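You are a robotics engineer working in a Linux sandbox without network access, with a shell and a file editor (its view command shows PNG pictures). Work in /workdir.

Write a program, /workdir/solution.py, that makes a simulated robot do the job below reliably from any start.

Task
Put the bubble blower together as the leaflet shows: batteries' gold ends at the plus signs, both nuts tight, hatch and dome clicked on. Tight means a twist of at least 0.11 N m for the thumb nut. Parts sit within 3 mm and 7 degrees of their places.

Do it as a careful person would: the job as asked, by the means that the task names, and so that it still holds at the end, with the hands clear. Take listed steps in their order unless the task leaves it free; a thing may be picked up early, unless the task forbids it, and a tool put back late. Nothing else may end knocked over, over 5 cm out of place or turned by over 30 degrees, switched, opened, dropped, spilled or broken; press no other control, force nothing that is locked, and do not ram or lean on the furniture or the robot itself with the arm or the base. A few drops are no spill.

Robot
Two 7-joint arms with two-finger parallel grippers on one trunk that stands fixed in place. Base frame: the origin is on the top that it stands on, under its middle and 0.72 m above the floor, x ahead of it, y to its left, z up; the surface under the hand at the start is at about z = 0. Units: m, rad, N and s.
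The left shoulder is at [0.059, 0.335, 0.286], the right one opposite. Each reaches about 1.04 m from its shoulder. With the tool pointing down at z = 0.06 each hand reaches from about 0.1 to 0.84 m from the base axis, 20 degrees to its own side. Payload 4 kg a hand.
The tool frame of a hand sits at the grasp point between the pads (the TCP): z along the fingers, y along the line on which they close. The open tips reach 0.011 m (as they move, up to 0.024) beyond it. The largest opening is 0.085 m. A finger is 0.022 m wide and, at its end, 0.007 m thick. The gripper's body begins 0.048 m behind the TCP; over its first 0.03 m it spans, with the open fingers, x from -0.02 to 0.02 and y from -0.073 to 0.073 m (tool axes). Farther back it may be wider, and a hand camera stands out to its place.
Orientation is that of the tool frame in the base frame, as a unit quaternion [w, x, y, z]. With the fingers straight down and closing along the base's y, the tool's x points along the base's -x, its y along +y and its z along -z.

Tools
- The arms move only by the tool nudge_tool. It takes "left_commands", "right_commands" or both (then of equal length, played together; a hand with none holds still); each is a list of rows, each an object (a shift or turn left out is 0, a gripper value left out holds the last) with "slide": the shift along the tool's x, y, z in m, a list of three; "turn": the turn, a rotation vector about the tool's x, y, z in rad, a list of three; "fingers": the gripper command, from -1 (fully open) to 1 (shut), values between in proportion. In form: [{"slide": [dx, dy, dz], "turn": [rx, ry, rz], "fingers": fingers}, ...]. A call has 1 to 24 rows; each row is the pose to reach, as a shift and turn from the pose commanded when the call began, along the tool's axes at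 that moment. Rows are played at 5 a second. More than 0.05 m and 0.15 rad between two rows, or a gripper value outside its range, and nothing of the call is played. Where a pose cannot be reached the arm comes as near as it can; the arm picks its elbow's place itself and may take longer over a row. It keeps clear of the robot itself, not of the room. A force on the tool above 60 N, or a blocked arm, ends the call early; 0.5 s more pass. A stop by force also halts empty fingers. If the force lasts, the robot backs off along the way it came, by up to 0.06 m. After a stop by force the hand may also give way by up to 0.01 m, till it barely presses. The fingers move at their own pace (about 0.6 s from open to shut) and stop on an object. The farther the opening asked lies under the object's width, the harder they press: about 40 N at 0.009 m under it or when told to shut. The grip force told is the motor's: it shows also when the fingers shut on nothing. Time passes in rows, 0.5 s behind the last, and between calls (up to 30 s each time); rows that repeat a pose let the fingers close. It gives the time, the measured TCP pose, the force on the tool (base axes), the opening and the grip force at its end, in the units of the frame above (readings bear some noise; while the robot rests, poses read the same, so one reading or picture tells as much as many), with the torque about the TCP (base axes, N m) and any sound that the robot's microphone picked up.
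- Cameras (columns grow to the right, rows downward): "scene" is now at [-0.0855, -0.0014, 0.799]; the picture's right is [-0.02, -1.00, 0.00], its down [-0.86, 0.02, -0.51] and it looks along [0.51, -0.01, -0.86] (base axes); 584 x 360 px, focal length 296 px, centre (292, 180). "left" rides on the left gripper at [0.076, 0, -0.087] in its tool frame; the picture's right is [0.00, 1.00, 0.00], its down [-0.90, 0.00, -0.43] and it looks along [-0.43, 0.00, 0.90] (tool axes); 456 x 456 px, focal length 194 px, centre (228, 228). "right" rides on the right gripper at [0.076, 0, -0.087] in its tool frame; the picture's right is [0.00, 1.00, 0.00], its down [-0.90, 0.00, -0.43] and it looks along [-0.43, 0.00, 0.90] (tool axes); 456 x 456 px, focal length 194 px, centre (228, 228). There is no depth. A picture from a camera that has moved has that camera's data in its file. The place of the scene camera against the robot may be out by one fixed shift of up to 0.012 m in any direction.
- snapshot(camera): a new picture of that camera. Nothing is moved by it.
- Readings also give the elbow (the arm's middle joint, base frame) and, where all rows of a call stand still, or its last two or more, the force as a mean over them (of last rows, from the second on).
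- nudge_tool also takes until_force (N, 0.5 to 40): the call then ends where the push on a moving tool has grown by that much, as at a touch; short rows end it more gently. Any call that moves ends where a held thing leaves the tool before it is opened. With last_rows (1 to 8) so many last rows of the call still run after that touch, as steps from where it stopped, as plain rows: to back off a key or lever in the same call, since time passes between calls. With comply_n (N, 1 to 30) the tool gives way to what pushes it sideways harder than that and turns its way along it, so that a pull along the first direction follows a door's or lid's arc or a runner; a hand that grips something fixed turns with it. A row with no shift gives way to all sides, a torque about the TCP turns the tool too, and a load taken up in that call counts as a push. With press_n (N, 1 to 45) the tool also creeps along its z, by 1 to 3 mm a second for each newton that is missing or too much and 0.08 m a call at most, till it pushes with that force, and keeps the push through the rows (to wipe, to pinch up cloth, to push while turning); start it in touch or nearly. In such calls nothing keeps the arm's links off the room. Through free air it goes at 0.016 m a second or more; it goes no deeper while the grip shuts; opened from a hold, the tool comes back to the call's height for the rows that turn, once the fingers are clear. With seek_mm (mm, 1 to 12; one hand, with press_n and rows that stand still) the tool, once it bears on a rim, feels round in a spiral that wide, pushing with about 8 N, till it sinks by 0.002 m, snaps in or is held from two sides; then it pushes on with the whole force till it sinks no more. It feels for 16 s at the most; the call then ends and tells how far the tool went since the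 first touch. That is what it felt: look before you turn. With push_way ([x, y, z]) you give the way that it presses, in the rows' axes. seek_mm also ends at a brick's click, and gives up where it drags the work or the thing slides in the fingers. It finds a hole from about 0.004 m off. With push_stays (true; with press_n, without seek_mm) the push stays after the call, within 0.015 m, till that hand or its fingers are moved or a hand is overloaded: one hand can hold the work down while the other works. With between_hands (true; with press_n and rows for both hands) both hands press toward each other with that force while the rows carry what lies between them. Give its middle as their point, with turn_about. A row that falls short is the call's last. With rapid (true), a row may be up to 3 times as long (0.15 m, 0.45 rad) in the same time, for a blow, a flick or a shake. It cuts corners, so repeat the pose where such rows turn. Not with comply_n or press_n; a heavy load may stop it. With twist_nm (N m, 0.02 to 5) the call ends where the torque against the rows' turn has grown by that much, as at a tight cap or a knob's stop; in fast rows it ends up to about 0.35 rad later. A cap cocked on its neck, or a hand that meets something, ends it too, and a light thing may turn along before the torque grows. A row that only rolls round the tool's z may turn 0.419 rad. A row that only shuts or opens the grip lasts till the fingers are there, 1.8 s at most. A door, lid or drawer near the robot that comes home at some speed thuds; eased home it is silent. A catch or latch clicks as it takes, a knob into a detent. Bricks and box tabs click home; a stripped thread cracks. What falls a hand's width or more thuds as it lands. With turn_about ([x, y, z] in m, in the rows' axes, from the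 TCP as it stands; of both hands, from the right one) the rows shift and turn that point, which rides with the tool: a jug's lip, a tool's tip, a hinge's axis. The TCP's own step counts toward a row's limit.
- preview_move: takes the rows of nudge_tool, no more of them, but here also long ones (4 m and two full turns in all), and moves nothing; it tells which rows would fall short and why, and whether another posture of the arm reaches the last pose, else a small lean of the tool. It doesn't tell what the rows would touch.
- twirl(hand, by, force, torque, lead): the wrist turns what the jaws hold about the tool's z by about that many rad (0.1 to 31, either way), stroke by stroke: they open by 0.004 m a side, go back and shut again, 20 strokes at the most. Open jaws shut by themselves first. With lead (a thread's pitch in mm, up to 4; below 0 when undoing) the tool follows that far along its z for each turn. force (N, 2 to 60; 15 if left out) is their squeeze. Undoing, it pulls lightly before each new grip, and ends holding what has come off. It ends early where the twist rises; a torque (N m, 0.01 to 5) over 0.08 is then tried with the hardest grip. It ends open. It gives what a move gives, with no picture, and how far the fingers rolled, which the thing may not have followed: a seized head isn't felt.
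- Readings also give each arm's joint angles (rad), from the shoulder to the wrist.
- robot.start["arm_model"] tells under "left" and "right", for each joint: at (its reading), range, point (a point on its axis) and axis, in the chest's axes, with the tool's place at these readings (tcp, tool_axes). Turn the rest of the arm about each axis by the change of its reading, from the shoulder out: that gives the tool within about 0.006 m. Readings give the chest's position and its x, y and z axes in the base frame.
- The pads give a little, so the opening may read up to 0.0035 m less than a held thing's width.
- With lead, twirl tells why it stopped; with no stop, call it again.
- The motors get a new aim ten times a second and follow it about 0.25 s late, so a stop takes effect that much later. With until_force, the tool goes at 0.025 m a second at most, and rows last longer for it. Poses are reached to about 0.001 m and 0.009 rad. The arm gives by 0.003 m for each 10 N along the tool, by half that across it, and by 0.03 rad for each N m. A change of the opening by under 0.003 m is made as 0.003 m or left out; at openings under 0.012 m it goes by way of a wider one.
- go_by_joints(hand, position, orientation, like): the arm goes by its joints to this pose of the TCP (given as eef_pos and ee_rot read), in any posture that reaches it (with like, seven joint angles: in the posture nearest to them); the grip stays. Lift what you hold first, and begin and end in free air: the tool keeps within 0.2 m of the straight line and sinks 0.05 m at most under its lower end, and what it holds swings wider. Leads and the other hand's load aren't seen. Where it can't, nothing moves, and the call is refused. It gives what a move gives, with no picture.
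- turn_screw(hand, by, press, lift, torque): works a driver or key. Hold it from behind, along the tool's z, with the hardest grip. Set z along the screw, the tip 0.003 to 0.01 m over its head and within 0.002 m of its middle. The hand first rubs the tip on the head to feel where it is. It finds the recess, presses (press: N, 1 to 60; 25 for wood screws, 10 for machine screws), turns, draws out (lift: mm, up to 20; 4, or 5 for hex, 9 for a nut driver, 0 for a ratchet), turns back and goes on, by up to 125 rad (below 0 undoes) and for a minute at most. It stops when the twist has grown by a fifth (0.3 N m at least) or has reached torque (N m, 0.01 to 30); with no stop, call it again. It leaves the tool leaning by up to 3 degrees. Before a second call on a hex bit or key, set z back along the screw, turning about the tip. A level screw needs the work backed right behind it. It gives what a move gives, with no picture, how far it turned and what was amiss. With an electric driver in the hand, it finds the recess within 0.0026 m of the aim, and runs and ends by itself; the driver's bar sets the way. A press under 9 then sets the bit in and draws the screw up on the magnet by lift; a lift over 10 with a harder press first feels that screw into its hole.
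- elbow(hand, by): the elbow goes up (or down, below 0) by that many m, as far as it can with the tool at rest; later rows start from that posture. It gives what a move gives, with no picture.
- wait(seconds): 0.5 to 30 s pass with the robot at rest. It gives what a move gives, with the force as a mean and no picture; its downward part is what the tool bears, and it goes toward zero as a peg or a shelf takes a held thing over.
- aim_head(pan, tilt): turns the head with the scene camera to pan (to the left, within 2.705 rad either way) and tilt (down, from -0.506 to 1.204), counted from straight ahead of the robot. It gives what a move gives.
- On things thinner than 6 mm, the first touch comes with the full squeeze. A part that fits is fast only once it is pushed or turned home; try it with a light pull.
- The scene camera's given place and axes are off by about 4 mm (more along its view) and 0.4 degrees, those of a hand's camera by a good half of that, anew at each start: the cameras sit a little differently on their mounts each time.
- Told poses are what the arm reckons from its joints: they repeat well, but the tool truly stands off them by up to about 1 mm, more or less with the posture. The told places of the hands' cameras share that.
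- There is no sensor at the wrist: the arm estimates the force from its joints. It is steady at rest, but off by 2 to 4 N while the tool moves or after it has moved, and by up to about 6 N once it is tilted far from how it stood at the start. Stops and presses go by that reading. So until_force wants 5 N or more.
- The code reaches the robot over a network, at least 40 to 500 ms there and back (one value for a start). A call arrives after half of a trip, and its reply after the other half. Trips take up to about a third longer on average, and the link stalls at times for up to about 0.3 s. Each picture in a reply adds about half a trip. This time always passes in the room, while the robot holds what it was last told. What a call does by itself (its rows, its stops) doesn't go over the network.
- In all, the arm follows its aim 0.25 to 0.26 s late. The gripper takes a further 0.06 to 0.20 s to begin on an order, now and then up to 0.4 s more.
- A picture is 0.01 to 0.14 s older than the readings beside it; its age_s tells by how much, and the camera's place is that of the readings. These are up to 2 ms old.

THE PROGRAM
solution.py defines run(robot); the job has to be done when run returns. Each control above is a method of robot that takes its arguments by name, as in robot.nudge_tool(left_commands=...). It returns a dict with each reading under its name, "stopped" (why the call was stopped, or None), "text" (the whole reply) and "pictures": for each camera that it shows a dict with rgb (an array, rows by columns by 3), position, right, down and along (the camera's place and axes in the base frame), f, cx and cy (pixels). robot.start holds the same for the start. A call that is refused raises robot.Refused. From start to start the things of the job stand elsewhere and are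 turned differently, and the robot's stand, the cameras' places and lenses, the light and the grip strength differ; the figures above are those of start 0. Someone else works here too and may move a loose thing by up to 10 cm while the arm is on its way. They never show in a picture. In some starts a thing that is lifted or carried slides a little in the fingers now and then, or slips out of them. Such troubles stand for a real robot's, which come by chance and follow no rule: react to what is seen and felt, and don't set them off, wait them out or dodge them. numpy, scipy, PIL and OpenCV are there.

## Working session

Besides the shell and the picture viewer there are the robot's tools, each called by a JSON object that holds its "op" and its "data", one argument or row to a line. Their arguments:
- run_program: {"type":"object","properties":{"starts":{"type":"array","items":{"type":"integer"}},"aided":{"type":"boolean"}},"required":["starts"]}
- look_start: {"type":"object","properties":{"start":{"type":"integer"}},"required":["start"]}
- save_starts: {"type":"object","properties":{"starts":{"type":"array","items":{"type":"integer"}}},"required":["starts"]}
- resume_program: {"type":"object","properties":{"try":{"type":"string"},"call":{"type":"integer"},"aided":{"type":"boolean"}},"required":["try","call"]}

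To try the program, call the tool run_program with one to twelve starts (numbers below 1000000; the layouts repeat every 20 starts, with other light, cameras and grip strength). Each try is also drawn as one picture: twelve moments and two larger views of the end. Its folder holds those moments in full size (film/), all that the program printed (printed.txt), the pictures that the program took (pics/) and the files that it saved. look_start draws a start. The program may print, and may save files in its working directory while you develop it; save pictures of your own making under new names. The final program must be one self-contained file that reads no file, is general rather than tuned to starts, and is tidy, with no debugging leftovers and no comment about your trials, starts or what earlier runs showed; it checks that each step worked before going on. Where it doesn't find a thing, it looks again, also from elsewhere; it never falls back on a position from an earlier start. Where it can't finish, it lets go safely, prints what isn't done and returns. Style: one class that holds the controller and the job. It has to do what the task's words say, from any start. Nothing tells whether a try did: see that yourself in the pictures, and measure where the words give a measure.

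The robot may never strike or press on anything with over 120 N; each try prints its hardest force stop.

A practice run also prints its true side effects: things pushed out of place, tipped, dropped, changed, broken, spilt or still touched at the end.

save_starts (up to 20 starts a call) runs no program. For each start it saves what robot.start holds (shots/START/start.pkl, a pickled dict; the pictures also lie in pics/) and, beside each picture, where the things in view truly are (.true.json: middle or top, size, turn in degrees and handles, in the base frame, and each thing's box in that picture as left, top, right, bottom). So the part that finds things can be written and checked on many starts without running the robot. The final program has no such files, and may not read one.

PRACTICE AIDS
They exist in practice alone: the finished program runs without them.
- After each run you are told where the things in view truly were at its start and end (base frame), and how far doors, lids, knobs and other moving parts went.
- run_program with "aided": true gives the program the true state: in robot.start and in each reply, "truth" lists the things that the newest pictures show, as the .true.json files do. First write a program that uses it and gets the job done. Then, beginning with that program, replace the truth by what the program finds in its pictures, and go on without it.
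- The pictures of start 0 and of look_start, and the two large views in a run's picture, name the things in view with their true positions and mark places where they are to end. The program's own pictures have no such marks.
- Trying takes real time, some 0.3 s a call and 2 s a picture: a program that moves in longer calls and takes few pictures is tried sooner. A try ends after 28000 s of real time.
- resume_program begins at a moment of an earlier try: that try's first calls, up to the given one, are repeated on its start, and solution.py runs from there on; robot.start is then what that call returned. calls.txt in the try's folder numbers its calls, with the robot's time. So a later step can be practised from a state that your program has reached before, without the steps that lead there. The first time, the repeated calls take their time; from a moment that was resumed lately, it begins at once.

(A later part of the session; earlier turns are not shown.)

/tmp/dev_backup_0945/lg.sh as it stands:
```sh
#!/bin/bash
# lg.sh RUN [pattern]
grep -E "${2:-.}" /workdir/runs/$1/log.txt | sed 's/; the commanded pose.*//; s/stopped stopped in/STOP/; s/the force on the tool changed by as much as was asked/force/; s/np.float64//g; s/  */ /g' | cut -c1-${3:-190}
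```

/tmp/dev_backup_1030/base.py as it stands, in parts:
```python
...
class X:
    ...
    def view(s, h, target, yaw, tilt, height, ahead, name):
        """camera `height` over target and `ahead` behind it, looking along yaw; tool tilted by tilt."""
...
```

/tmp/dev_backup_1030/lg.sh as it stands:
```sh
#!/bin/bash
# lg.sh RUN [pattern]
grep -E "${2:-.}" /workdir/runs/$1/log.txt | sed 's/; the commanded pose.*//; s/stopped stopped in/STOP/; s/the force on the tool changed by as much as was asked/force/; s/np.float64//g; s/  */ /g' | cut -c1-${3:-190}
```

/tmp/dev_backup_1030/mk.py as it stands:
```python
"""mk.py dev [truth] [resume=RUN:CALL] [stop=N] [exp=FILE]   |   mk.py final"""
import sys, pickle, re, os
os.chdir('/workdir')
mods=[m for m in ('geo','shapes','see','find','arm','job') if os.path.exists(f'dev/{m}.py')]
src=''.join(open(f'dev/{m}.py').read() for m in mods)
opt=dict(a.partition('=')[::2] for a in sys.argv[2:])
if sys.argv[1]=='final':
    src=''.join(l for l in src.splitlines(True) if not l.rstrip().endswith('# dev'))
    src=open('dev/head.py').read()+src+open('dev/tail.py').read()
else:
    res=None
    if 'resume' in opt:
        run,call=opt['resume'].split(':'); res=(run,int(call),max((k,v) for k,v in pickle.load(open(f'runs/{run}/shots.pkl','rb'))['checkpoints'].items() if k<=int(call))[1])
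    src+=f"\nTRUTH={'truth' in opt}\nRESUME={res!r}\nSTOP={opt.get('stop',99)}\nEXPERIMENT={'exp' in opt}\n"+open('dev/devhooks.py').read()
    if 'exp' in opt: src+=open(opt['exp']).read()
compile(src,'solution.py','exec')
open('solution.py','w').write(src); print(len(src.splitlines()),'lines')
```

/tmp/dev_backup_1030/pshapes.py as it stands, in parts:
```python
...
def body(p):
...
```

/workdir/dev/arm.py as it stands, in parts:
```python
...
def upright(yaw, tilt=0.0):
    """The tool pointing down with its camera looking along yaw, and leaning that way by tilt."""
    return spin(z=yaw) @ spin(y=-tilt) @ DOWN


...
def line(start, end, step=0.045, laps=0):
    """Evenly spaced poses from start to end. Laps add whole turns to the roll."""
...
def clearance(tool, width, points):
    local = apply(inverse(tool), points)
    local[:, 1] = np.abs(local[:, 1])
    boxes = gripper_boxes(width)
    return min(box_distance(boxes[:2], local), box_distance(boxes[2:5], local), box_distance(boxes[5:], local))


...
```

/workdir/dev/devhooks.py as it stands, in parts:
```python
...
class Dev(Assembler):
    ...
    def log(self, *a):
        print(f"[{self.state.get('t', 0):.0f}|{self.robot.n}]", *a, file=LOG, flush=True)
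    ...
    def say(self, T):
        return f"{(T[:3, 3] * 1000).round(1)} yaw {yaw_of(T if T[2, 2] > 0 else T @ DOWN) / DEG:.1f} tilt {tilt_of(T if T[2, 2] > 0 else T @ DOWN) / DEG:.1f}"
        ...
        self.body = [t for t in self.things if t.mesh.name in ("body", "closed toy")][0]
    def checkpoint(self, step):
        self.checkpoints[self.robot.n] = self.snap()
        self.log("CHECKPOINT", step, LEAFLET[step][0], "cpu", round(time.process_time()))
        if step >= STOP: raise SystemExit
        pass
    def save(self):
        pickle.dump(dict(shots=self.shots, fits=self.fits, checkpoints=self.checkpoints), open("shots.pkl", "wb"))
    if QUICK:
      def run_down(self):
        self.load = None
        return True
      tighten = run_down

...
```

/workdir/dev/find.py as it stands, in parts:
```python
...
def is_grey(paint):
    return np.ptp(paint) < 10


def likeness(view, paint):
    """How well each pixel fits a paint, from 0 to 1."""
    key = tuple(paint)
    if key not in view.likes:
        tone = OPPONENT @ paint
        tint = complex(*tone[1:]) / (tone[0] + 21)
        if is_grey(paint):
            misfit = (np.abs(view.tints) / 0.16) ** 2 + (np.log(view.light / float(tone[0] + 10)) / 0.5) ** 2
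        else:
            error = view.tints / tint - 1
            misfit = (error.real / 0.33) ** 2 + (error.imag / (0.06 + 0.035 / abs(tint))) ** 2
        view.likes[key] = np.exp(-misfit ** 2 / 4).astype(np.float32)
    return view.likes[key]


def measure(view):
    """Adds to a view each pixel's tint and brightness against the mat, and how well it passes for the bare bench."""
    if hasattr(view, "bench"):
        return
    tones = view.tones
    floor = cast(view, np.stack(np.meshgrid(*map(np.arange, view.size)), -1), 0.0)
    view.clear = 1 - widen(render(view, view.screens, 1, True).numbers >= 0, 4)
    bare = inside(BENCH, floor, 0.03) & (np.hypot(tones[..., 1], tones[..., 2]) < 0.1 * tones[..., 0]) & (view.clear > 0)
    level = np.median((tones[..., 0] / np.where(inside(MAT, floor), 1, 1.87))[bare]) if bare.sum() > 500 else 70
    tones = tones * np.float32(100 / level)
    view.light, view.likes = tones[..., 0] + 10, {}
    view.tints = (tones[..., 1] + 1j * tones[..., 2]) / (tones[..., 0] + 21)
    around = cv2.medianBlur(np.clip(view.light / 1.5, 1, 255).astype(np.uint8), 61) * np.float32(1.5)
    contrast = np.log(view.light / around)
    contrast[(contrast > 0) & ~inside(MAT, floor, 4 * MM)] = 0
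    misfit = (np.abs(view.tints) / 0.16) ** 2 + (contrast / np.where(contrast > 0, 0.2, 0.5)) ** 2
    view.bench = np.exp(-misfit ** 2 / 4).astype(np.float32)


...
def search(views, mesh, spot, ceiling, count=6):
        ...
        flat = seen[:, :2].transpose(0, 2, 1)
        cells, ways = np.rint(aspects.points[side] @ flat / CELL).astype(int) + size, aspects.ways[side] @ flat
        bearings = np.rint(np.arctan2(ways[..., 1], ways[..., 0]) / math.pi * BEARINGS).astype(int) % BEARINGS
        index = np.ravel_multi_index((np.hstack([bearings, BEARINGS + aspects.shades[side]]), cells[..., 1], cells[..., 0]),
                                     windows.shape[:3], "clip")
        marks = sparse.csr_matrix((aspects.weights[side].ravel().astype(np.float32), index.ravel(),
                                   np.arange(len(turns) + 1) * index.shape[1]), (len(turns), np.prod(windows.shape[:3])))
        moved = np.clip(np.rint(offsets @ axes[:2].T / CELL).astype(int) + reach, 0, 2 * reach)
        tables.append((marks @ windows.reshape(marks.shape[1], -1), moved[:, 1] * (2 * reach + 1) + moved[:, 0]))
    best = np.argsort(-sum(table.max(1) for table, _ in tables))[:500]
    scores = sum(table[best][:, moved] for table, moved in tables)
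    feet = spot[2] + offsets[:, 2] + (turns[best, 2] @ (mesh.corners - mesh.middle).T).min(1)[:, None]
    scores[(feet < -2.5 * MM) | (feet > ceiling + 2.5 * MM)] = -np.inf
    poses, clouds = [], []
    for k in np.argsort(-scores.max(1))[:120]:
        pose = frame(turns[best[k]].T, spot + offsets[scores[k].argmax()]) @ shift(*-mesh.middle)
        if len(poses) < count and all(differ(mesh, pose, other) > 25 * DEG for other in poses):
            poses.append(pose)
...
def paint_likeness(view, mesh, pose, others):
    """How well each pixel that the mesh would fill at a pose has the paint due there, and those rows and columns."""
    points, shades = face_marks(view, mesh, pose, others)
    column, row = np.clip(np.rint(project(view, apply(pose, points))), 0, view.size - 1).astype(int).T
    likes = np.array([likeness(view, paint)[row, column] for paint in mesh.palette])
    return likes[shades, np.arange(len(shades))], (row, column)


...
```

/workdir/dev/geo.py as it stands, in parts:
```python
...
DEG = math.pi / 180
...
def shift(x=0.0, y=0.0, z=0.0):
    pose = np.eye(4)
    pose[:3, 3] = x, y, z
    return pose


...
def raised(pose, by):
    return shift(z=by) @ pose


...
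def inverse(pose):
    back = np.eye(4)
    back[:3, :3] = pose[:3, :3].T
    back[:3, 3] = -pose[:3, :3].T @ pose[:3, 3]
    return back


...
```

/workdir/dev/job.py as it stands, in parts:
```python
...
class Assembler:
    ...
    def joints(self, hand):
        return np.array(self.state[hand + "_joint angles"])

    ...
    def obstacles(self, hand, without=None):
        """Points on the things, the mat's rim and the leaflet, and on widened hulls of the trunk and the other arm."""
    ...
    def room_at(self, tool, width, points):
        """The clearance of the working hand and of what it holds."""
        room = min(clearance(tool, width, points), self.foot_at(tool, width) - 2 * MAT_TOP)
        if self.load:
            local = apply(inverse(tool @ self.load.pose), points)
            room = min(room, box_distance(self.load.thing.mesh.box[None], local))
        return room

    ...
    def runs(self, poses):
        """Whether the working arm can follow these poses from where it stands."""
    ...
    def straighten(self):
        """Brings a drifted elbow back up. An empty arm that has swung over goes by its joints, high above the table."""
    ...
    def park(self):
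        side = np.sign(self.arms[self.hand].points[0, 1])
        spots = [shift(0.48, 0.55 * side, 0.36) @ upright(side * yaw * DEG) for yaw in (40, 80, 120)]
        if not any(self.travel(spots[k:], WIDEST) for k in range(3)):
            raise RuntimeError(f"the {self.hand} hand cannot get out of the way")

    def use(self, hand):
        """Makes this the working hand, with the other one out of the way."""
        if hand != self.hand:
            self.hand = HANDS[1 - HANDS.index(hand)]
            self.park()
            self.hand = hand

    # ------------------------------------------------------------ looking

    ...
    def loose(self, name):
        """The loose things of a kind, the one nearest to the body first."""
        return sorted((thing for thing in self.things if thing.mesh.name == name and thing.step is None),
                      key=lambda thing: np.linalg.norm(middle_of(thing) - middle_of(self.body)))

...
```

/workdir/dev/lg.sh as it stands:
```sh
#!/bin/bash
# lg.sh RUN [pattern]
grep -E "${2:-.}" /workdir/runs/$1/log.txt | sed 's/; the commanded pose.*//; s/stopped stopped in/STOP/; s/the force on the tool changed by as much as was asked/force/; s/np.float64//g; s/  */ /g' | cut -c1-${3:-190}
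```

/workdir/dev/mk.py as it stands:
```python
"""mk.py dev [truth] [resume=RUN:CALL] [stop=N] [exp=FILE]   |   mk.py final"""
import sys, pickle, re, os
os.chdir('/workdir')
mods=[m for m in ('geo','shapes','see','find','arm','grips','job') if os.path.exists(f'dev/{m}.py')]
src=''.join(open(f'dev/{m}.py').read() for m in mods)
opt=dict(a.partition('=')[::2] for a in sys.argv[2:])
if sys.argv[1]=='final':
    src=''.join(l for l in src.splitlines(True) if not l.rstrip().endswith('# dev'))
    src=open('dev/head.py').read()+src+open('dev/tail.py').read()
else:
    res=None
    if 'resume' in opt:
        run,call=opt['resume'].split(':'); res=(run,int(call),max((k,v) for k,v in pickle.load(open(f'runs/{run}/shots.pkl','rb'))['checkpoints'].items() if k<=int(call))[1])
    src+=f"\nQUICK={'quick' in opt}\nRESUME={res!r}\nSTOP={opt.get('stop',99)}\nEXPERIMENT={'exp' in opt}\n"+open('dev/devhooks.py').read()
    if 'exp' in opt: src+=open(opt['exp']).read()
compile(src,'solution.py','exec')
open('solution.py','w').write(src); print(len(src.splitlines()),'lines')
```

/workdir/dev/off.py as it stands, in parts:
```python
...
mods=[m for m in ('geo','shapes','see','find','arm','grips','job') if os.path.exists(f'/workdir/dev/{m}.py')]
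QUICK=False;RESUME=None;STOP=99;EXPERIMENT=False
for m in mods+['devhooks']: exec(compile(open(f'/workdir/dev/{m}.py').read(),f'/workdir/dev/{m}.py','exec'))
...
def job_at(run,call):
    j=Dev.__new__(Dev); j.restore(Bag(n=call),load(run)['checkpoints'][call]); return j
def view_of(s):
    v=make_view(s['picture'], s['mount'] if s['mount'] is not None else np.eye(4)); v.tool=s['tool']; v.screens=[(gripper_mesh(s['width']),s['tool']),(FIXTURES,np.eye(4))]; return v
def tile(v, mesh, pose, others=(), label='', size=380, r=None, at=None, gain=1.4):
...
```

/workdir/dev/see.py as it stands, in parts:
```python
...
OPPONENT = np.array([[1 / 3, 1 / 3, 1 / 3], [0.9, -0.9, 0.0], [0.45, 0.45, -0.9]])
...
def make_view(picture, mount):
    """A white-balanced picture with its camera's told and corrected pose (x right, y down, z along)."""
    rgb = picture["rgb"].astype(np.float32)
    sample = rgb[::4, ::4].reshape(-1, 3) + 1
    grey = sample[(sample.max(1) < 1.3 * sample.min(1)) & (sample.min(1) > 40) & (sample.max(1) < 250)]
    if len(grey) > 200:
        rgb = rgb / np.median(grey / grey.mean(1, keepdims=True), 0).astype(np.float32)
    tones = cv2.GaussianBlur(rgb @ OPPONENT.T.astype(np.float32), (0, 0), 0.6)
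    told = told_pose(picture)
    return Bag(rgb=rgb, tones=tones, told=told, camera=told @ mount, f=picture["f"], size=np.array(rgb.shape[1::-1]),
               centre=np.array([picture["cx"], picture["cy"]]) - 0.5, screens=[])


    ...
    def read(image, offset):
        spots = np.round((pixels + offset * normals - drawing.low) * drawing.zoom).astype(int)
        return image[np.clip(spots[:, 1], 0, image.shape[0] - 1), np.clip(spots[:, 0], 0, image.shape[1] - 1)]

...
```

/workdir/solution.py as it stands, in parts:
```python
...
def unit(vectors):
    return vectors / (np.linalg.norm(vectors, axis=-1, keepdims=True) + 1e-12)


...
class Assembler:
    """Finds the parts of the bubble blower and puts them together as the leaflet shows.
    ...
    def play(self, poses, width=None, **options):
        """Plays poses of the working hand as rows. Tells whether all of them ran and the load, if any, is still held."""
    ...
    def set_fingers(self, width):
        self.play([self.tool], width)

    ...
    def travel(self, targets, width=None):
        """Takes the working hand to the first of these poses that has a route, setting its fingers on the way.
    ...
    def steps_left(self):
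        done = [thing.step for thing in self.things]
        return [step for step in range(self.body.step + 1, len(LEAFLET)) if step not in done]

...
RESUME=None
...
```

```bash
cd /workdir; for s in 220 225 226 232 235 236 237; do echo == $s; dev/lg.sh 034_start$s 'rose|twirl 0.3|trigger #[0-9]{3}/1|\] stroke|click|SOUND.*(thud|crack)' 150 | cut -c1-150; done; dev/lg.sh 034_start220 . 170 | awk -F'[|\\]]' '$2>=186 && $2<=225' | grep -v offset
```

```text
== 220
[804|399] twirl 2.0943951023931953 0.08 {'fingers rolled': 0.035, 'strokes': 2} the twist at the wrist rose to the torque asked for [474.6 26.8 72. ] 
[818|402] twirl 0.3 0.14 {'fingers rolled': 0.017, 'strokes': 2} the twist at the wrist rose to the torque asked for [474.3 26. 71.7] yaw -100.9 tilt 
[1059|471] twirl 2.0943951023931953 0.08 {'fingers rolled': 1.536, 'strokes': 3} the twist at the wrist rose to the torque asked for [568.6 171.5 72.6
[1074|474] twirl 0.3 0.14 {'fingers rolled': 0.035, 'strokes': 2} the twist at the wrist rose to the torque asked for [567.7 171.1 72.1] yaw -98.2 til
[1110|493] click snap stopped in row 16 (right hand): force
[1140|510] click snap stopped in row 18 (right hand): force
[1146|515] trigger trigger #184/1 [545.6 59. 11.3] yaw 56.6 tilt 1.4 0.77 [-0.0018 -0.0342 0.0082] [([-40.1, 1.0, 17.0], -3, 3)]
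== 225
[771|435] twirl 2.0943951023931953 0.08 {'fingers rolled': 1.536, 'strokes': 3} the twist at the wrist rose to the torque asked for [614.6 -16.9 72.1]
[784|438] twirl 0.3 0.14 {'fingers rolled': 0.017, 'strokes': 2} the twist at the wrist rose to the torque asked for [615.5 -16.4 71.6] yaw -155.4 til
[1000|507] twirl 2.0943951023931953 0.08 {'fingers rolled': 1.536, 'strokes': 3} the twist at the wrist rose to the torque asked for [442.2 -14.6 71.7
[1014|510] twirl 0.3 0.14 {'fingers rolled': 0.017, 'strokes': 2} the twist at the wrist rose to the torque asked for [443.1 -15.4 71.9] yaw -123.5 ti
[1037|528] click snap stopped in row 18 (left hand): force
[1060|545] click snap stopped in row 15 (left hand): force
[1065|550] trigger trigger #196/1 [551. 27.8 10.9] yaw -179.0 tilt 1.8 0.75 [-0. -0.0344 0.0082] [([-39.0, 0.7, 17.0], 0, 3)]
== 226
[815|432] twirl 2.0943951023931953 0.08 {'fingers rolled': 1.518, 'strokes': 3} the twist at the wrist rose to the torque asked for [615.3 -17.4 72.1]
[829|435] twirl 0.3 0.14 {'fingers rolled': 0.017, 'strokes': 2} the twist at the wrist rose to the torque asked for [614.3 -17.7 71.3] yaw -157.4 til
[1059|504] twirl 2.0943951023931953 0.08 {'fingers rolled': 1.536, 'strokes': 3} the twist at the wrist rose to the torque asked for [442.6 -14.3 71.1
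[1074|507] twirl 0.3 0.14 {'fingers rolled': 0.035, 'strokes': 2} the twist at the wrist rose to the torque asked for [443.4 -15.2 71.4] yaw -156.8 ti
[1109|526] click snap stopped in row 17 (right hand): force
[1137|543] click snap stopped in row 18 (right hand): force
[1144|548] trigger trigger #197/1 [550.4 25.8 10.4] yaw -178.5 tilt 0.7 0.76 [ 0.0005 -0.0342 0.0082] [([-38.0, 0.6, 17.0], 1, 3)]
== 232
[726|366] twirl 2.0943951023931953 0.08 {'fingers rolled': 1.536, 'strokes': 3} the twist at the wrist rose to the torque asked for [614.2 -16.9 71.2]
[740|369] twirl 0.3 0.14 {'fingers rolled': 0.035, 'strokes': 2} the twist at the wrist rose to the torque asked for [613.9 -16.3 72.2] yaw -156.7 til
[971|438] twirl 2.0943951023931953 0.08 {'fingers rolled': 1.536, 'strokes': 3} the twist at the wrist rose to the torque asked for [444.8 -11.9 71.1]
[986|441] twirl 0.3 0.14 {'fingers rolled': 0.017, 'strokes': 2} the twist at the wrist rose to the torque asked for [443.8 -12.2 71.2] yaw -126.7 til
[1012|459] click snap stopped in row 16 (left hand): force
[1107|507] click snap stopped in row 14 (left hand): force
[1112|512] trigger trigger #184/1 [554.3 29.1 11.3] yaw -178.3 tilt 1.2 0.8 [ 0.0009 -0.0343 0.0084] [([-39.0, 1.0, 17.0], 1, 3)]
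== 235
[1094|519] twirl 2.0943951023931953 0.08 {'fingers rolled': 1.518, 'strokes': 3} the twist at the wrist rose to the torque asked for [541.1 -54.3 72.4
[1109|522] twirl 0.3 0.14 {'fingers rolled': 0.017, 'strokes': 2} the twist at the wrist rose to the torque asked for [540. -54.3 71.7] yaw -168.1 til
[1362|591] twirl 2.0943951023931953 0.08 {'fingers rolled': 1.536, 'strokes': 3} the twist at the wrist rose to the torque asked for [488.4 109.5 70.5
[1377|594] twirl 0.3 0.14 {'fingers rolled': 0.035, 'strokes': 2} the twist at the wrist rose to the torque asked for [487.1 108.3 70.9] yaw -137.3 ti
[1459|635] click snap stopped in row 17 (right hand): force
[1493|652] click snap stopped in row 17 (right hand): force
[1499|657] trigger trigger #247/1 [563.1 18.9 11.1] yaw 106.0 tilt 1.6 0.78 [-0.0017 -0.0343 0.0082] [([-39.9, 1.4, 17.0], -3, 3)]
== 236
[990|376] twirl 2.0943951023931953 0.08 {'fingers rolled': 0.035, 'strokes': 2} the twist at the wrist rose to the torque asked for [486.7 -41.9 69.3]
[1005|379] twirl 0.3 0.14 {'fingers rolled': 0.035, 'strokes': 2} the twist at the wrist rose to the torque asked for [485.7 -41.1 71. ] yaw 93.5 tilt
[1278|458] twirl 2.0943951023931953 0.08 {'fingers rolled': 1.536, 'strokes': 3} the twist at the wrist rose to the torque asked for [490.8 130.1 71.1
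[1293|461] twirl 0.3 0.14 {'fingers rolled': 0.035, 'strokes': 2} the twist at the wrist rose to the torque asked for [490.7 130.5 71.7] yaw -89.4 til
[1322|479] click snap stopped in row 14 (left hand): force
[1353|496] click snap stopped in row 17 (left hand): force
[1359|501] trigger trigger #181/1 [532.8 21. 10.6] yaw 91.3 tilt 1.5 0.72 [ 0.0007 -0.0347 0.0084] [([-39.0, 1.0, 17.0], 2, 3)]
== 237
[741|410] twirl 2.0943951023931953 0.08 {'fingers rolled': 1.536, 'strokes': 3} the twist at the wrist rose to the torque asked for [614.4 -18.1 72.3]
[755|413] twirl 0.3 0.14 {'fingers rolled': 0.035, 'strokes': 2} the twist at the wrist rose to the torque asked for [614.2 -17.5 72.1] yaw -125.0 til
[973|482] twirl 2.0943951023931953 0.08 {'fingers rolled': 1.536, 'strokes': 3} the twist at the wrist rose to the torque asked for [440.9 -11.4 72.3]
[986|485] twirl 0.3 0.14 {'fingers rolled': 0.017, 'strokes': 2} the twist at the wrist rose to the torque asked for [441.2 -10.8 71.4] yaw -151.5 til
[1018|504] click snap stopped in row 16 (right hand): force
[1050|525] trigger trigger #190/1 [552.7 30.6 11. ] yaw 179.6 tilt 0.9 0.82 [-0. -0.034 0.008] [([-39.0, 0.3, 17.0], 0, 3)]
[308|187] body body #74/2 [578.3 87.2 6.1] yaw 63.1 tilt 0.1 0.75 [ 0.2 -0.1 0.3] yaw 0.0 tilt 0.0
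[308|187] confirm fan #74/2 [548.8 131.5 20.5] yaw 130.7 tilt 0.3 0.69 0.7242969 [-0.1 -0.2 0.5] yaw 0.1 tilt 0.3
[308|187] verified fan 7 [([25.0, 45.8, 24.0], -22, 0)]
[308|187] CHECKPOINT 8 small gear cpu 77
[308|187] == small gear ('right', 7.0, 'direct', 0.014, '[173.9 204.9 32. ] yaw 17.4 tilt 0.0')
[314|188] elbow [-0.24 0.4 0.39 1.2 -0.15 1.57 2.35] False
[322|189] no route ['[231.2 222.8 82. ] yaw 17.4 tilt 0.0', '[202.6 213.9 82. ] yaw 17.4 tilt 0.0', '[173.9 204.9 82. ] yaw 17.4 tilt 0.0']
[322|189] CHECKPOINT 8 small gear cpu 91
[349|198] found small gear #78/4 [174. 204.9 0.1] yaw -146.8 tilt 0.0 0.75 136 [(34, 118), (31, 118)] None err [-1. 0.9 -0.4] true tilt 0 yaw 33.0
[349|198] CHECKPOINT 8 small gear cpu 93
[349|198] == small gear ('right', 3.4, 'direct', 0.014, '[174. 204.9 32. ] yaw -146.8 tilt 0.0')
[353|200] look small gear #79/1 [174. 205.2 0. ] yaw -146.9 tilt 0.0 0.79
[357|203] near small gear #80/2 [174. 205.2 0.3] yaw -146.8 tilt 0.1 0.77
[358|205] held small gear #81/1 [174. 204.9 0.3] yaw -147.5 tilt 0.1 0.77
[358|205] width 0.0121 0.012 42.1 in hand [0. 0.1 0.9] yaw 0.5 tilt 0.2
[358|205] elbow [ 1.54 0.87 0.32 1.48 -0.33 0.83 -0.52] False
[362|206] no route ['[521.6 77.9 94.9] yaw -116.3 tilt 0.1', '[534.9 104.8 94.9] yaw -116.3 tilt 0.1']
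[362|206] spot [245. 100.2 38.9] yaw -146.9 tilt 0.0 -> [245. 100. 6.1] yaw -147.4 tilt 0.0
[362|206] elbow [ 1.42 0.86 0.12 1.48 -0.12 0.8 -0.69] False
[365|207] no route ['[245. 100.2 52.9] yaw -146.9 tilt 0.0']
[365|207] spot [244.9 100.2 38.9] yaw -116.9 tilt 0.0 -> [245. 100. 6.1] yaw -117.4 tilt 0.0
[365|207] elbow [ 1.42 0.86 0.12 1.48 -0.12 0.8 -0.68] False
[368|208] no route ['[244.9 100.2 52.9] yaw -116.9 tilt 0.0']
[368|208] spot [245.1 100.2 38.9] yaw -176.9 tilt 0.0 -> [245. 100. 6.1] yaw -177.4 tilt 0.0
[368|208] elbow [ 1.42 0.86 0.12 1.48 -0.12 0.8 -0.68] False
[370|209] no route ['[245.1 100.2 52.9] yaw -176.9 tilt 0.0']
[370|209] spot [244.8 100.1 38.9] yaw -86.9 tilt 0.0 -> [245. 100. 6.1] yaw -87.4 tilt 0.0
[370|209] elbow [ 1.42 0.86 0.12 1.48 -0.12 0.8 -0.68] False
[373|210] no route ['[244.8 100.1 52.9] yaw -86.9 tilt 0.0']
[373|210] spot [245.2 100.1 38.9] yaw 153.1 tilt 0.0 -> [245. 100. 6.1] yaw 152.6 tilt 0.0
[383|215] CHECKPOINT 8 small gear cpu 102
[393|224] found small gear #85/4 [244.9 101.1 6.1] yaw -116.9 tilt 0.0 0.76 132 [(59, 116), (47, 116)] None err [-1.1 0.1 -0.4] true tilt 0 yaw -27.0
[393|224] CHECKPOINT 8 small gear cpu 103
[393|224] == small gear ('right', 2.7, 'direct', 0.014, '[244.9 101.1 38. ] yaw 123.1 tilt 0.0')
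```

```bash
cd /workdir; cat > /tmp/r1.py <<'E'
exec(open('/workdir/dev/off.py').read())
j=job_at('034_start220',198)
j.state['right_joint angles']=[1.42,0.86,0.12,1.48,-0.12,0.8,-0.68]
g=j.loose('small gear')[0]
tool=shift(0.174,0.2049,0.032)@upright(-146.8*DEG)
j.tools['right']=tool; j.state['right_width']=0.012
j.load=Bag(thing=g,pose=inverse(tool)@g.pose,width=0.012)
pts=j.obstacles('right')
print(j.joints('left'), j.say(j.tools['left']))
def worst(t):
    r=[(clearance(t,0.012,p[None]),p) for p in pts[np.linalg.norm(pts[:,:2]-t[:2,3],axis=1)<0.16]]
    r.sort(key=lambda a:a[0]); return round(r[0][0]*1e3,1),(r[0][1]*1e3).round()
for z in (0,0.03,0.06): print(z,worst(raised(tool,z)), j.room_at(raised(tool,z),0.012,pts))
end=shift(0.245,0.1002,0.0529)@upright(-146.9*DEG)
for p in line(raised(tool,0.04),raised(end,0.025),0.016): print(j.say(p),worst(p), j.runs(line(tool,p,0.02)))
E
python /tmp/r1.py; dev/lg.sh 034_start235 . 170 | awk -F'[|\\]]' '$2>=358 && $2<=440' | grep -v -E 'offset|confirm'
```

```text
[ 0.133  0.536  1.127  1.215 -0.476  1.667 -2.957] [480.5 549.1 361.4] yaw 40.2 tilt 0.5
0 (8.3, array([160., 262., 394.])) -0.011999999999999988
0.03 (-0.4, array([173., 261., 416.])) -0.00037742233877567644
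0.06 (-8.5, array([185., 259., 437.])) -0.008535774771106855
[182.9 191.8  72.7] yaw -146.8 tilt 0.0 (8.2, array([185., 259., 437.])) True
[191.7 178.7  73.5] yaw -146.8 tilt 0.0 (23.2, array([185., 259., 437.])) True
[200.6 165.6  74.2] yaw -146.8 tilt 0.0 (30.0, array([ 92., 268.,   1.])) True
[209.5 152.5  75. ] yaw -146.8 tilt 0.0 (30.0, array([108., 268., 310.])) True
[218.4 139.5  75.7] yaw -146.9 tilt 0.0 (30.0, array([134., 265., 352.])) True
[227.2 126.4  76.4] yaw -146.9 tilt 0.0 (30.0, array([147., 264., 373.])) True
[236.1 113.3  77.2] yaw -146.9 tilt 0.0 (30.0, array([165., -28.,  11.])) True
[245.  100.2  77.9] yaw -146.9 tilt 0.0 (30.0, array([160., -35.,  11.])) True
[645|358] body body #144/3 [568.3 61.7 5.9] yaw 109.5 tilt 0.2 0.75 [ 0.1 0.3 -0.1] yaw -0.0 tilt 0.2
[645|358] CHECKPOINT 12 cover cpu 103
[645|358] == cover ('left', 9.0, 'direct', 0.014, '[851.1 58.4 54.6] yaw 1.4 tilt 24.0')
[670|367] mount left 4 [ 0.7 -0.5 0.8] yaw -0.2 tilt 0.3 0.72
[670|367] cal body #149/4 [569. 62.9 5.9] yaw 109.4 tilt 0.2
[678|369] look cover #150/1 [832.1 96. 5.3] yaw -178.7 tilt 0.4 0.81
[682|372] near cover #151/2 [832.2 96. 5.3] yaw -178.6 tilt 0.3 0.8
[685|374] held cover #152/1 [832.1 96.1 5.3] yaw -178.6 tilt 0.3 0.8
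[685|374] width 0.036 0.036000000000000004 20.9 in hand [0.1 0.1 0.2] yaw -0.2 tilt 0.3
[685|374] elbow [ 0.32 1.36 -0.43 0.38 0.64 1.07 2.57] False
[690|375] no route ['[586.8 -99.1 140.9] yaw -70.7 tilt 24.2', '[ 473.6 -138.9 140.9] yaw -70.7 tilt 24.2', '[700.1 -59.4 140.9] yaw -70.7 tilt 24.2']
[690|375] spot [728.4 213.1 49.3] yaw 1.4 tilt 24.0 -> [708.5 249.7 0. ] yaw -178.4 tilt 0.0
[707|380] CHECKPOINT 12 cover cpu 113
[720|389] found cover #156/4 [708.7 249. 0. ] yaw -178.7 tilt 0.0 0.79 3923 [] None err [-0.8 -0.7 -0.2] true tilt 0 yaw -178.0
[720|389] CHECKPOINT 12 cover cpu 117
[736|397] body body #159/3 [569. 62.6 6. ] yaw 109.4 tilt 0.2 0.74 [-0.3 0.1 0.1] yaw 0.0 tilt 0.1
[736|397] CHECKPOINT 12 cover cpu 119
[736|397] == cover ('left', 1.8, 'direct', 0.014, '[730.7 212.6 46.2] yaw 91.3 tilt 0.0')
[741|399] look cover #161/1 [708.5 248.8 -0.6] yaw -178.6 tilt 0.4 0.8
[746|402] near cover #162/2 [708.5 248.9 -0.6] yaw -178.6 tilt 0.4 0.79
[749|404] held cover #163/1 [707.8 249.1 -0.6] yaw -178.7 tilt 0.3 0.78
[749|404] width 0.036 0.036000000000000004 20.6 in hand [-0.4 1.1 0.8] yaw -0.3 tilt 0.3
[754|407] load cover #164/1 [702.5 108.1 92.5] yaw 109.4 tilt 0.1 0.76 0.19
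[754|407] body body #164/1 [569. 62.8 6.4] yaw 109.5 tilt 0.3 0.69 [ 0.2 -0.1 0.3] yaw 0.0 tilt 0.1
[758|409] load cover #165/1 [568.8 62.7 55.8] yaw 109.5 tilt 0.5 0.78 0.25
[758|409] body body #165/2 [569.6 62.8 7.5] yaw 109.9 tilt 0.4 0.62 [-0.2 -0.5 1.2] yaw 0.4 tilt 0.1
[762|410] STOP row 9 (left hand): force
[762|410] insert [0. 0.] tool [-0.84 0.14 -8.95] [1.0, 4.2, 2.7]
[764|412] load cover #166/1 [567.8 61.7 56.5] yaw 109.7 tilt 2.3 0.61 1.77
[764|412] LOAD SHIFTED
[764|412] spot [426.4 -2.3 53.7] yaw -160.3 tilt 0.0 -> [398.9 -35.8 6. ] yaw -70.1 tilt 0.0
[782|418] CHECKPOINT 12 cover cpu 122
[789|423] elbow [ 1.5 0.89 0.65 1.3 -0.27 1.17 -1.78] True
[796|428] found cover #170/4 [397.8 -36.2 6. ] yaw -70.1 tilt 0.0 0.77 4800 [] None err [-0.1 0.6 -0.2] true tilt 0 yaw -70.0
[796|428] CHECKPOINT 12 cover cpu 125
[811|436] body body #173/3 [569.1 62.8 6. ] yaw 109.6 tilt 0.3 0.72 [ 0.2 0.4 -1.5] yaw -0.3 tilt 0.1
[811|436] CHECKPOINT 12 cover cpu 127
[811|436] == cover ('left', 2.5, 'direct', 0.014, '[425.4 -3.7 52.2] yaw -70.1 tilt 0.0')
[815|438] look cover #175/1 [397.8 -36. 5.9] yaw -70.1 tilt 0.3 0.78
```

```bash
cd /workdir; python - <<'E'
import re
p='dev/find.py'; s=open(p).read()
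old=s[s.index('def likeness(view, paint):'):s.index('def measure(view):')]
new='''def likeness(view, paint, pixels=...):
    """How well the pixels fit a paint, from 0 to 1."""
    tone, tints = OPPONENT @ paint, view.tints[pixels]
    tint = complex(*tone[1:]) / float(tone[0] + 21)
    if is_grey(paint):
        misfit = (np.abs(tints) / 0.16) ** 2 + (np.log(view.light[pixels] / float(tone[0] + 10)) / 0.5) ** 2
    else:
        error = tints / tint - 1
        misfit = (error.real / 0.33) ** 2 + (error.imag / (0.06 + 0.035 / abs(tint))) ** 2
    return np.exp(-misfit ** 2 / 4).astype(np.float32)


'''
s=s.replace(old,new)
s=s.replace("    view.light, view.likes = tones[..., 0] + 10, {}\n","    view.light = tones[..., 0] + 10\n")
s=s.replace("likes = np.array([likeness(view, paint)[row, column] for paint in mesh.palette])","likes = np.array([likeness(view, paint, (row, column)) for paint in mesh.palette])")
old="""        tables.append((marks @ windows.reshape(marks.shape[1], -1), moved[:, 1] * (2 * reach + 1) + moved[:, 0]))
"""
new="""        table = np.hstack([marks @ windows[..., row, :].reshape(marks.shape[1], -1) for row in range(2 * reach + 1)])
        tables.append((table, moved[:, 1] * (2 * reach + 1) + moved[:, 0]))
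"""
assert old in s; s=s.replace(old,new)
open(p,'w').write(s)
p='dev/see.py'; s=open(p).read()
old="""    return Bag(rgb=rgb, tones=tones, told=told, camera=told @ mount, f=picture["f"], size=np.array(rgb.shape[1::-1]),
"""
new="""    return Bag(tones=tones, told=told, camera=told @ mount, f=picture["f"], size=np.array(rgb.shape[1::-1]),
"""
assert old in s; s=s.replace(old,new); open(p,'w').write(s)
p='dev/off.py'; s=open(p).read()
s=s.replace("v.tool=s['tool'];","v.tool=s['tool']; v.rgb=s['picture']['rgb'].astype(np.float32);"); open(p,'w').write(s)
p='dev/job.py'; s=open(p).read()
old="""            self.park()
            self.hand = hand
"""
new="""            self.park()
            self.straighten()
            self.hand = hand
"""
assert old in s; s=s.replace(old,new); open(p,'w').write(s)
E
python /tmp/mem.py
```

```text
start (85, 85)
loaded (198, 198) 185
cut (95, 200)
views (147, 200)
explained (218, 227)
switch 17 2208 2 39 42 (226, 261) 2.6
speaker 16 312 3 48 48 (258, 266) 2.3
motor 30 2496 4 49 76 (268, 291) 3.2
nozzle 26 2496 2 50 58 (240, 291) 5.4
tank 27 2208 2 51 74 (249, 297) 3.6
pump 18 2208 2 51 52 (240, 297) 2.8
trigger 29 4416 3 52 109 (250, 342) 3.6
fan 24 336 2 53 53 (264, 342) 8.6
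small gear 15 600 2 54 54 (264, 342) 3.6
large gear 19 432 2 54 54 (264, 342) 5.0
battery 26 240 3 55 55 (264, 342) 4.2
nut 15 768 2 56 56 (270, 342) 3.7
dome 18 312 2 56 56 (270, 342) 5.1
hatch 40 2208 1 57 108 (253, 342) 2.8
```

```bash
cd /workdir; python - <<'E'
p='dev/devhooks.py'; s=open(p).read()
s=s.replace("""    if QUICK:
""","""    dropped = set()
    def approach(self, goal):
        step = self.steps_left()[0]
        if DROP and step not in self.dropped:
            self.dropped.add(step)
            rng = np.random.default_rng([step, DROP[0], int(abs(self.robot.start["pictures"]["left"]["rgb"].sum())) if not RESUME else 0])
            if rng.random() < DROP[1] and (not DROP[2] or step in DROP[2]):
                load = self.load
                tool = raised(self.body.pose @ goal, max(0.056 - goal[2, 3], 0.024)) @ inverse(load.pose)
                back = (self.tool - tool)[:3, 3] * [1, 1, 0]
                spot = shift(*(unit(back) * rng.uniform(-0.02, 0.09) + [*rng.normal(0, 0.01, 2), 0])) @ tool
                if self.travel([spot]):
                    self.log("DROP", load.thing.mesh.name, self.say(inverse(self.body.pose) @ load.thing.pose))
                    self.load = None
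                    self.set_fingers(load.width + 0.008)
                    self.play([self.tool] * 2)
                    self.load = load
                    self.set_fingers(0.0)
        return Assembler.approach(self, goal)
    if QUICK:
""")
open(p,'w').write(s)
p='dev/mk.py'; s=open(p).read()
s=s.replace("""    src+=f"\\nQUICK=""","""    d=opt.get('drop'); d=d and d.split(':'); d=d and (int(d[0]),float(d[1]),[int(x) for x in d[2:]])
    src+=f"\\nDROP={d!r}\\nQUICK=""")
open(p,'w').write(s)
p='dev/off.py'; s=open(p).read()
s=s.replace("QUICK=False;","DROP=None;QUICK=False;"); open(p,'w').write(s)
E
python dev/mk.py final && cp solution.py dev/final_v1.py && python -m pyflakes solution.py; wc solution.py; grep -n "# dev\|self.log\|self.show\|self.say" solution.py
```

```text
2030 lines
  2030  13378 106379 solution.py
python3.13: No module named pyflakes
```

{"op": "run_program", "data": {
  "starts": [301,302,308,310,313,304]
}}

```text
start 301: the program ran to its end; ended at 986 s after 491 calls; force stops 0; side effects: none; picture: runs/035_start301/film.png
truly, at the start (base frame, m): bubble blower body middle [0.512, 0.046, 0.029], turned -180.0 degrees; toy motor middle [0.314, -0.151, 0.014], turned 30.0 degrees; soap pump middle [0.196, 0.07, 0.02], turned -14.0 degrees; toy speaker middle [0.26, 0.02, 0.017], turned 80.0 degrees; soap tank middle [0.304, 0.016, 0.02], turned 92.0 degrees; toy trigger middle [0.114, 0.208, 0.013], turned -178.0 degrees; large gear middle [0.34, 0.197, 0.009], turned -169.0 degrees; bubble blower cover middle [0.837, 0.1, 0.026], turned -147.0 degrees; fan wheel middle [0.25, 0.198, 0.009], turned 175.0 degrees; bubble nozzle middle [0.217, -0.126, 0.02], turned -170.0 degrees; battery middle [0.84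, -0.086, 0.013], turned -180.0 degrees; toy switch middle [0.128, 0.058, 0.019], turned -89.0 degrees; battery middle [0.755, -0.086, 0.013], turned -180.0 degrees; thumb nut middle [0.321, -0.075, 0.014], turned 4.0 degrees; thumb nut middle [0.247, -0.183, 0.014], turned 177.0 degrees; battery hatch middle [0.214, -0.046, 0.016], turned -161.0 degrees
truly, at the end (base frame, m): bubble blower body middle [0.516, 0.049, 0.029], turned 180.0 degrees; toy trigger middle [0.553, 0.048, 0.023], turned -178.0 degrees; bubble blower cover middle [0.526, 0.049, 0.042], turned 180.0 degrees; bubble nozzle middle [0.409, 0.003, 0.024], turned -180.0 degrees; thumb nut middle [0.615, -0.016, 0.05], turned 22.0 degrees; thumb nut middle [0.443, -0.012, 0.05], turned -158.0 degrees; battery hatch middle [0.597, 0.096, 0.047], turned 180.0 degrees; gold dome middle [0.536, 0.012, 0.064], turned 174.0 degrees; bubble blower leaflet middle [0.52, -0.305, 0.133], turned 180.0 degrees
The bubble blower is put together.

start 302: the program ran to its end; ended at 1193 s after 553 calls; force stops 0; side effects: none; picture: runs/035_start302/film.png
truly, at the start (base frame, m): bubble blower body middle [0.512, 0.046, 0.029], turned -180.0 degrees; toy motor middle [0.32, -0.06, 0.014], turned 47.0 degrees; soap pump middle [0.195, 0.007, 0.02], turned -4.0 degrees; toy speaker middle [0.247, 0.052, 0.017], turned -11.0 degrees; soap tank middle [0.324, 0.178, 0.014], turned -67.0 degrees; toy trigger middle [0.111, 0.12, 0.019], turned -61.0 degrees; large gear middle [0.243, 0.123, 0.015], turned -132.0 degrees; small gear middle [0.238, 0.203, 0.009], turned 41.0 degrees; bubble blower cover middle [0.81, 0.078, 0.026], turned -88.0 degrees; fan wheel middle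 [0.346, 0.029, 0.015], turned -122.0 degrees; bubble nozzle middle [0.243, -0.107, 0.02], turned -176.0 degrees; battery middle [0.84, -0.086, 0.013], turned -180.0 degrees; toy switch middle [0.12, 0.045, 0.019], turned 147.0 degrees; battery middle [0.755, -0.086, 0.013], turned -180.0 degrees; thumb nut middle [0.37, -0.123, 0.014], turned 33.0 degrees; thumb nut middle [0.267, -0.182, 0.014], turned 170.0 degrees
truly, at the end (base frame, m): bubble blower body middle [0.514, 0.048, 0.029], turned 180.0 degrees; toy trigger middle [0.553, 0.047, 0.023], turned 178.0 degrees; bubble blower cover middle [0.525, 0.048, 0.042], turned 180.0 degrees; bubble nozzle middle [0.408, 0.003, 0.024], turned -180.0 degrees; thumb nut middle [0.614, -0.018, 0.05], turned 51.0 degrees; thumb nut middle [0.442, -0.013, 0.05], turned -155.0 degrees; battery hatch middle [0.596, 0.094, 0.047], turned 180.0 degrees; gold dome middle [0.534, 0.01, 0.064], turned 172.0 degrees; bubble blower leaflet middle [0.52, -0.305, 0.133], turned 180.0 degrees
The bubble blower is put together.

start 308: the program ran to its end; ended at 1806 s after 661 calls; force stops 0; side effects: none; picture: runs/035_start308/film.png
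truly, at the start (base frame, m): bubble blower body middle [0.512, 0.046, 0.029], turned 180.0 degrees; toy motor middle [0.44, -0.071, 0.014], turned 167.0 degrees; soap pump middle [0.25, 0.173, 0.014], turned 112.0 degrees; toy speaker middle [0.171, 0.08, 0.017], turned 25.0 degrees; soap tank middle [0.171, 0.215, 0.014], turned 79.0 degrees; toy trigger middle [0.099, 0.101, 0.019], turned 130.0 degrees; large gear middle [0.268, 0.014, 0.015], turned -12.0 degrees; small gear middle [0.348, 0.185, 0.009], turned 135.0 degrees; bubble blower cover middle [0.793, 0.046, 0.026], turned 180.0 degrees; fan wheel middle [0.33, 0.038, 0.015], turned 180.0 degrees; bubble nozzle middle [0.259, -0.069, 0.02], turned -134.0 degrees; battery middle [0.84, -0.086, 0.013], turned 180.0 degrees; toy switch middle [0.085, 0.159, 0.013], turned 130.0 degrees; battery middle [0.755, -0.086, 0.013], turned 180.0 degrees; thumb nut middle [0.388, -0.177, 0.014], turned 46.0 degrees; thumb nut middle [0.258, -0.194, 0.014], turned 46.0 degrees
truly, at the end (base frame, m): bubble blower body middle [0.278, 0.051, 0.029], turned 143.0 degrees; toy trigger middle [0.306, 0.028, 0.023], turned 146.0 degrees; bubble blower cover middle [0.286, 0.045, 0.042], turned 143.0 degrees; bubble nozzle middle [0.165, 0.08, 0.024], turned 142.0 degrees; thumb nut middle [0.318, -0.061, 0.05], turned 45.0 degrees; thumb nut middle [0.183, 0.046, 0.05], turned 43.0 degrees; battery hatch middle [0.37, 0.04, 0.047], turned -37.0 degrees; gold dome middle [0.271, 0.01, 0.064], turned 58.0 degrees; bubble blower leaflet middle [0.521, -0.313, 0.133], turned -178.0 degrees
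The bubble blower is put together.

start 310: the program ran to its end; ended at 1563 s after 573 calls; force stops 0; side effects: none; picture: runs/035_start310/film.png
truly, at the start (base frame, m): bubble blower body middle [0.512, 0.046, 0.029], turned -180.0 degrees; toy motor middle [0.577, -0.074, 0.014], turned 156.0 degrees; soap pump middle [0.286, 0.068, 0.02], turned 13.0 degrees; toy speaker middle [0.356, 0.195, 0.011], turned -78.0 degrees; soap tank middle [0.255, 0.188, 0.014], turned -19.0 degrees; toy trigger middle [0.132, 0.064, 0.019], turned 134.0 degrees; large gear middle [0.34, 0.11, 0.015], turned -170.0 degrees; small gear middle [0.331, 0.049, 0.015], turned -90.0 degrees; bubble blower cover middle [0.781, 0.09, 0.026], turned -164.0 degrees; fan wheel middle [0.182, 0.199, 0.009], turned 96.0 degrees; bubble nozzle middle [0.266, -0.162, 0.02], turned 90.0 degrees; battery middle [0.84, -0.086, 0.013], turned -180.0 degrees; toy switch middle [0.119, 0.228, 0.013], turned 120.0 degrees; battery middle [0.755, -0.086, 0.013], turned -180.0 degrees; thumb nut middle [0.424, -0.099, 0.014], turned -94.0 degrees; thumb nut middle [0.26, -0.095, 0.014], turned -180.0 degrees
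truly, at the end (base frame, m): bubble blower body middle [0.519, 0.045, 0.029], turned 173.0 degrees; toy speaker middle [0.609, 0.005, 0.021], turned -112.0 degrees; soap tank middle [0.468, 0.072, 0.024], turned 173.0 degrees; toy trigger middle [0.557, 0.039, 0.023], turned 170.0 degrees; bubble blower cover middle [0.529, 0.044, 0.042], turned 173.0 degrees; bubble nozzle middle [0.407, 0.014, 0.024], turned 173.0 degrees; toy switch middle [0.578, 0.01, 0.023], turned 173.0 degrees; battery middle [0.618, 0.08, 0.025], turned 83.0 degrees; thumb nut middle [0.61, -0.032, 0.05], turned -109.0 degrees; thumb nut middle [0.44, -0.006, 0.05], turned 164.0 degrees; battery hatch middle [0.605, 0.081, 0.047], turned 173.0 degrees; gold dome middle [0.534, 0.006, 0.064], turned -89.0 degrees; bubble blower leaflet middle [0.52, -0.305, 0.133], turned 180.0 degrees
The bubble blower is put together.

start 313: the program ran to its end; ended at 1082 s after 522 calls; force stops 0; side effects: none; picture: runs/035_start313/film.png
truly, at the start (base frame, m): bubble blower body middle [0.512, 0.046, 0.029], turned 180.0 degrees; toy motor middle [0.353, -0.153, 0.014], turned 36.0 degrees; soap pump middle [0.23, 0.091, 0.02], turned 77.0 degrees; toy speaker middle [0.182, 0.199, 0.011], turned -64.0 degrees; soap tank middle [0.178, 0.115, 0.02], turned 1.0 degrees; toy trigger middle [0.127, 0.039, 0.019], turned -170.0 degrees; large gear middle [0.361, 0.201, 0.009], turned -18.0 degrees; small gear middle [0.291, 0.117, 0.015], turned -115.0 degrees; bubble blower cover middle [0.837, 0.05, 0.026], turned 2.0 degrees; fan wheel middle [0.293, 0.055, 0.015], turned 51.0 degrees; bubble nozzle middle [0.189, -0.017, 0.02], turned 146.0 degrees; battery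 middle [0.84, -0.086, 0.013], turned 180.0 degrees; toy switch middle [0.082, 0.095, 0.019], turned -15.0 degrees; battery middle [0.755, -0.086, 0.013], turned 180.0 degrees; thumb nut middle [0.417, -0.161, 0.014], turned -151.0 degrees; thumb nut middle [0.289, -0.157, 0.014], turned 37.0 degrees
truly, at the end (base frame, m): bubble blower body middle [0.515, 0.053, 0.029], turned 179.0 degrees; toy trigger middle [0.552, 0.051, 0.023], turned -179.0 degrees; bubble blower cover middle [0.525, 0.052, 0.042], turned 179.0 degrees; bubble nozzle middle [0.407, 0.009, 0.024], turned 179.0 degrees; thumb nut middle [0.614, -0.014, 0.05], turned -130.0 degrees; thumb nut middle [0.442, -0.007, 0.05], turned 48.0 degrees; battery hatch middle [0.597, 0.098, 0.047], turned -1.0 degrees; gold dome middle [0.534, 0.015, 0.064], turned -17.0 degrees; bubble blower leaflet middle [0.52, -0.305, 0.133], turned 180.0 degrees
The bubble blower is put together.

start 304: the program ran to its end; ended at 1341 s after 588 calls; force stops 0; side effects: none; picture: runs/035_start304/film.png
truly, at the start (base frame, m): bubble blower body middle [0.563, 0.091, 0.029], turned -89.0 degrees; toy motor middle [0.44, -0.122, 0.014], turned 74.0 degrees; soap pump middle [0.171, 0.163, 0.008], turned 35.0 degrees; toy speaker middle [0.277, 0.077, 0.017], turned -14.0 degrees; soap tank middle [0.417, -0.005, 0.02], turned -71.0 degrees; toy trigger middle [0.116, 0.044, 0.019], turned -11.0 degrees; large gear middle [0.234, 0.18, 0.009], turned -134.0 degrees; small gear middle [0.342, 0.198, 0.009], turned 63.0 degrees; bubble blower cover middle [0.837, 0.064, 0.026], turned 104.0 degrees; fan wheel middle [0.383, 0.075, 0.015], turned -77.0 degrees; bubble nozzle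 middle [0.339, -0.021, 0.02], turned -146.0 degrees; battery middle [0.84, -0.086, 0.013], turned 180.0 degrees; toy switch middle [0.085, 0.134, 0.019], turned -116.0 degrees; battery middle [0.755, -0.086, 0.013], turned 180.0 degrees; thumb nut middle [0.322, -0.161, 0.014], turned 132.0 degrees; thumb nut middle [0.229, -0.084, 0.014], turned -70.0 degrees
truly, at the end (base frame, m): bubble blower body middle [0.563, 0.091, 0.029], turned -89.0 degrees; toy trigger middle [0.563, 0.129, 0.023], turned -89.0 degrees; bubble blower cover middle [0.563, 0.101, 0.042], turned -89.0 degrees; bubble nozzle middle [0.61, -0.015, 0.024], turned -90.0 degrees; battery middle [0.515, 0.159, 0.025], turned 1.0 degrees; battery middle [0.514, 0.185, 0.025], turned -179.0 degrees; thumb nut middle [0.626, 0.192, 0.05], turned 169.0 degrees; thumb nut middle [0.625, 0.02, 0.05], turned -37.0 degrees; battery hatch middle [0.514, 0.171, 0.047], turned -88.0 degrees; gold dome middle [0.6, 0.112, 0.064], turned 132.0 degrees; bubble blower leaflet middle [0.52, -0.305, 0.133], turned 180.0 degrees
The bubble blower is put together.
```

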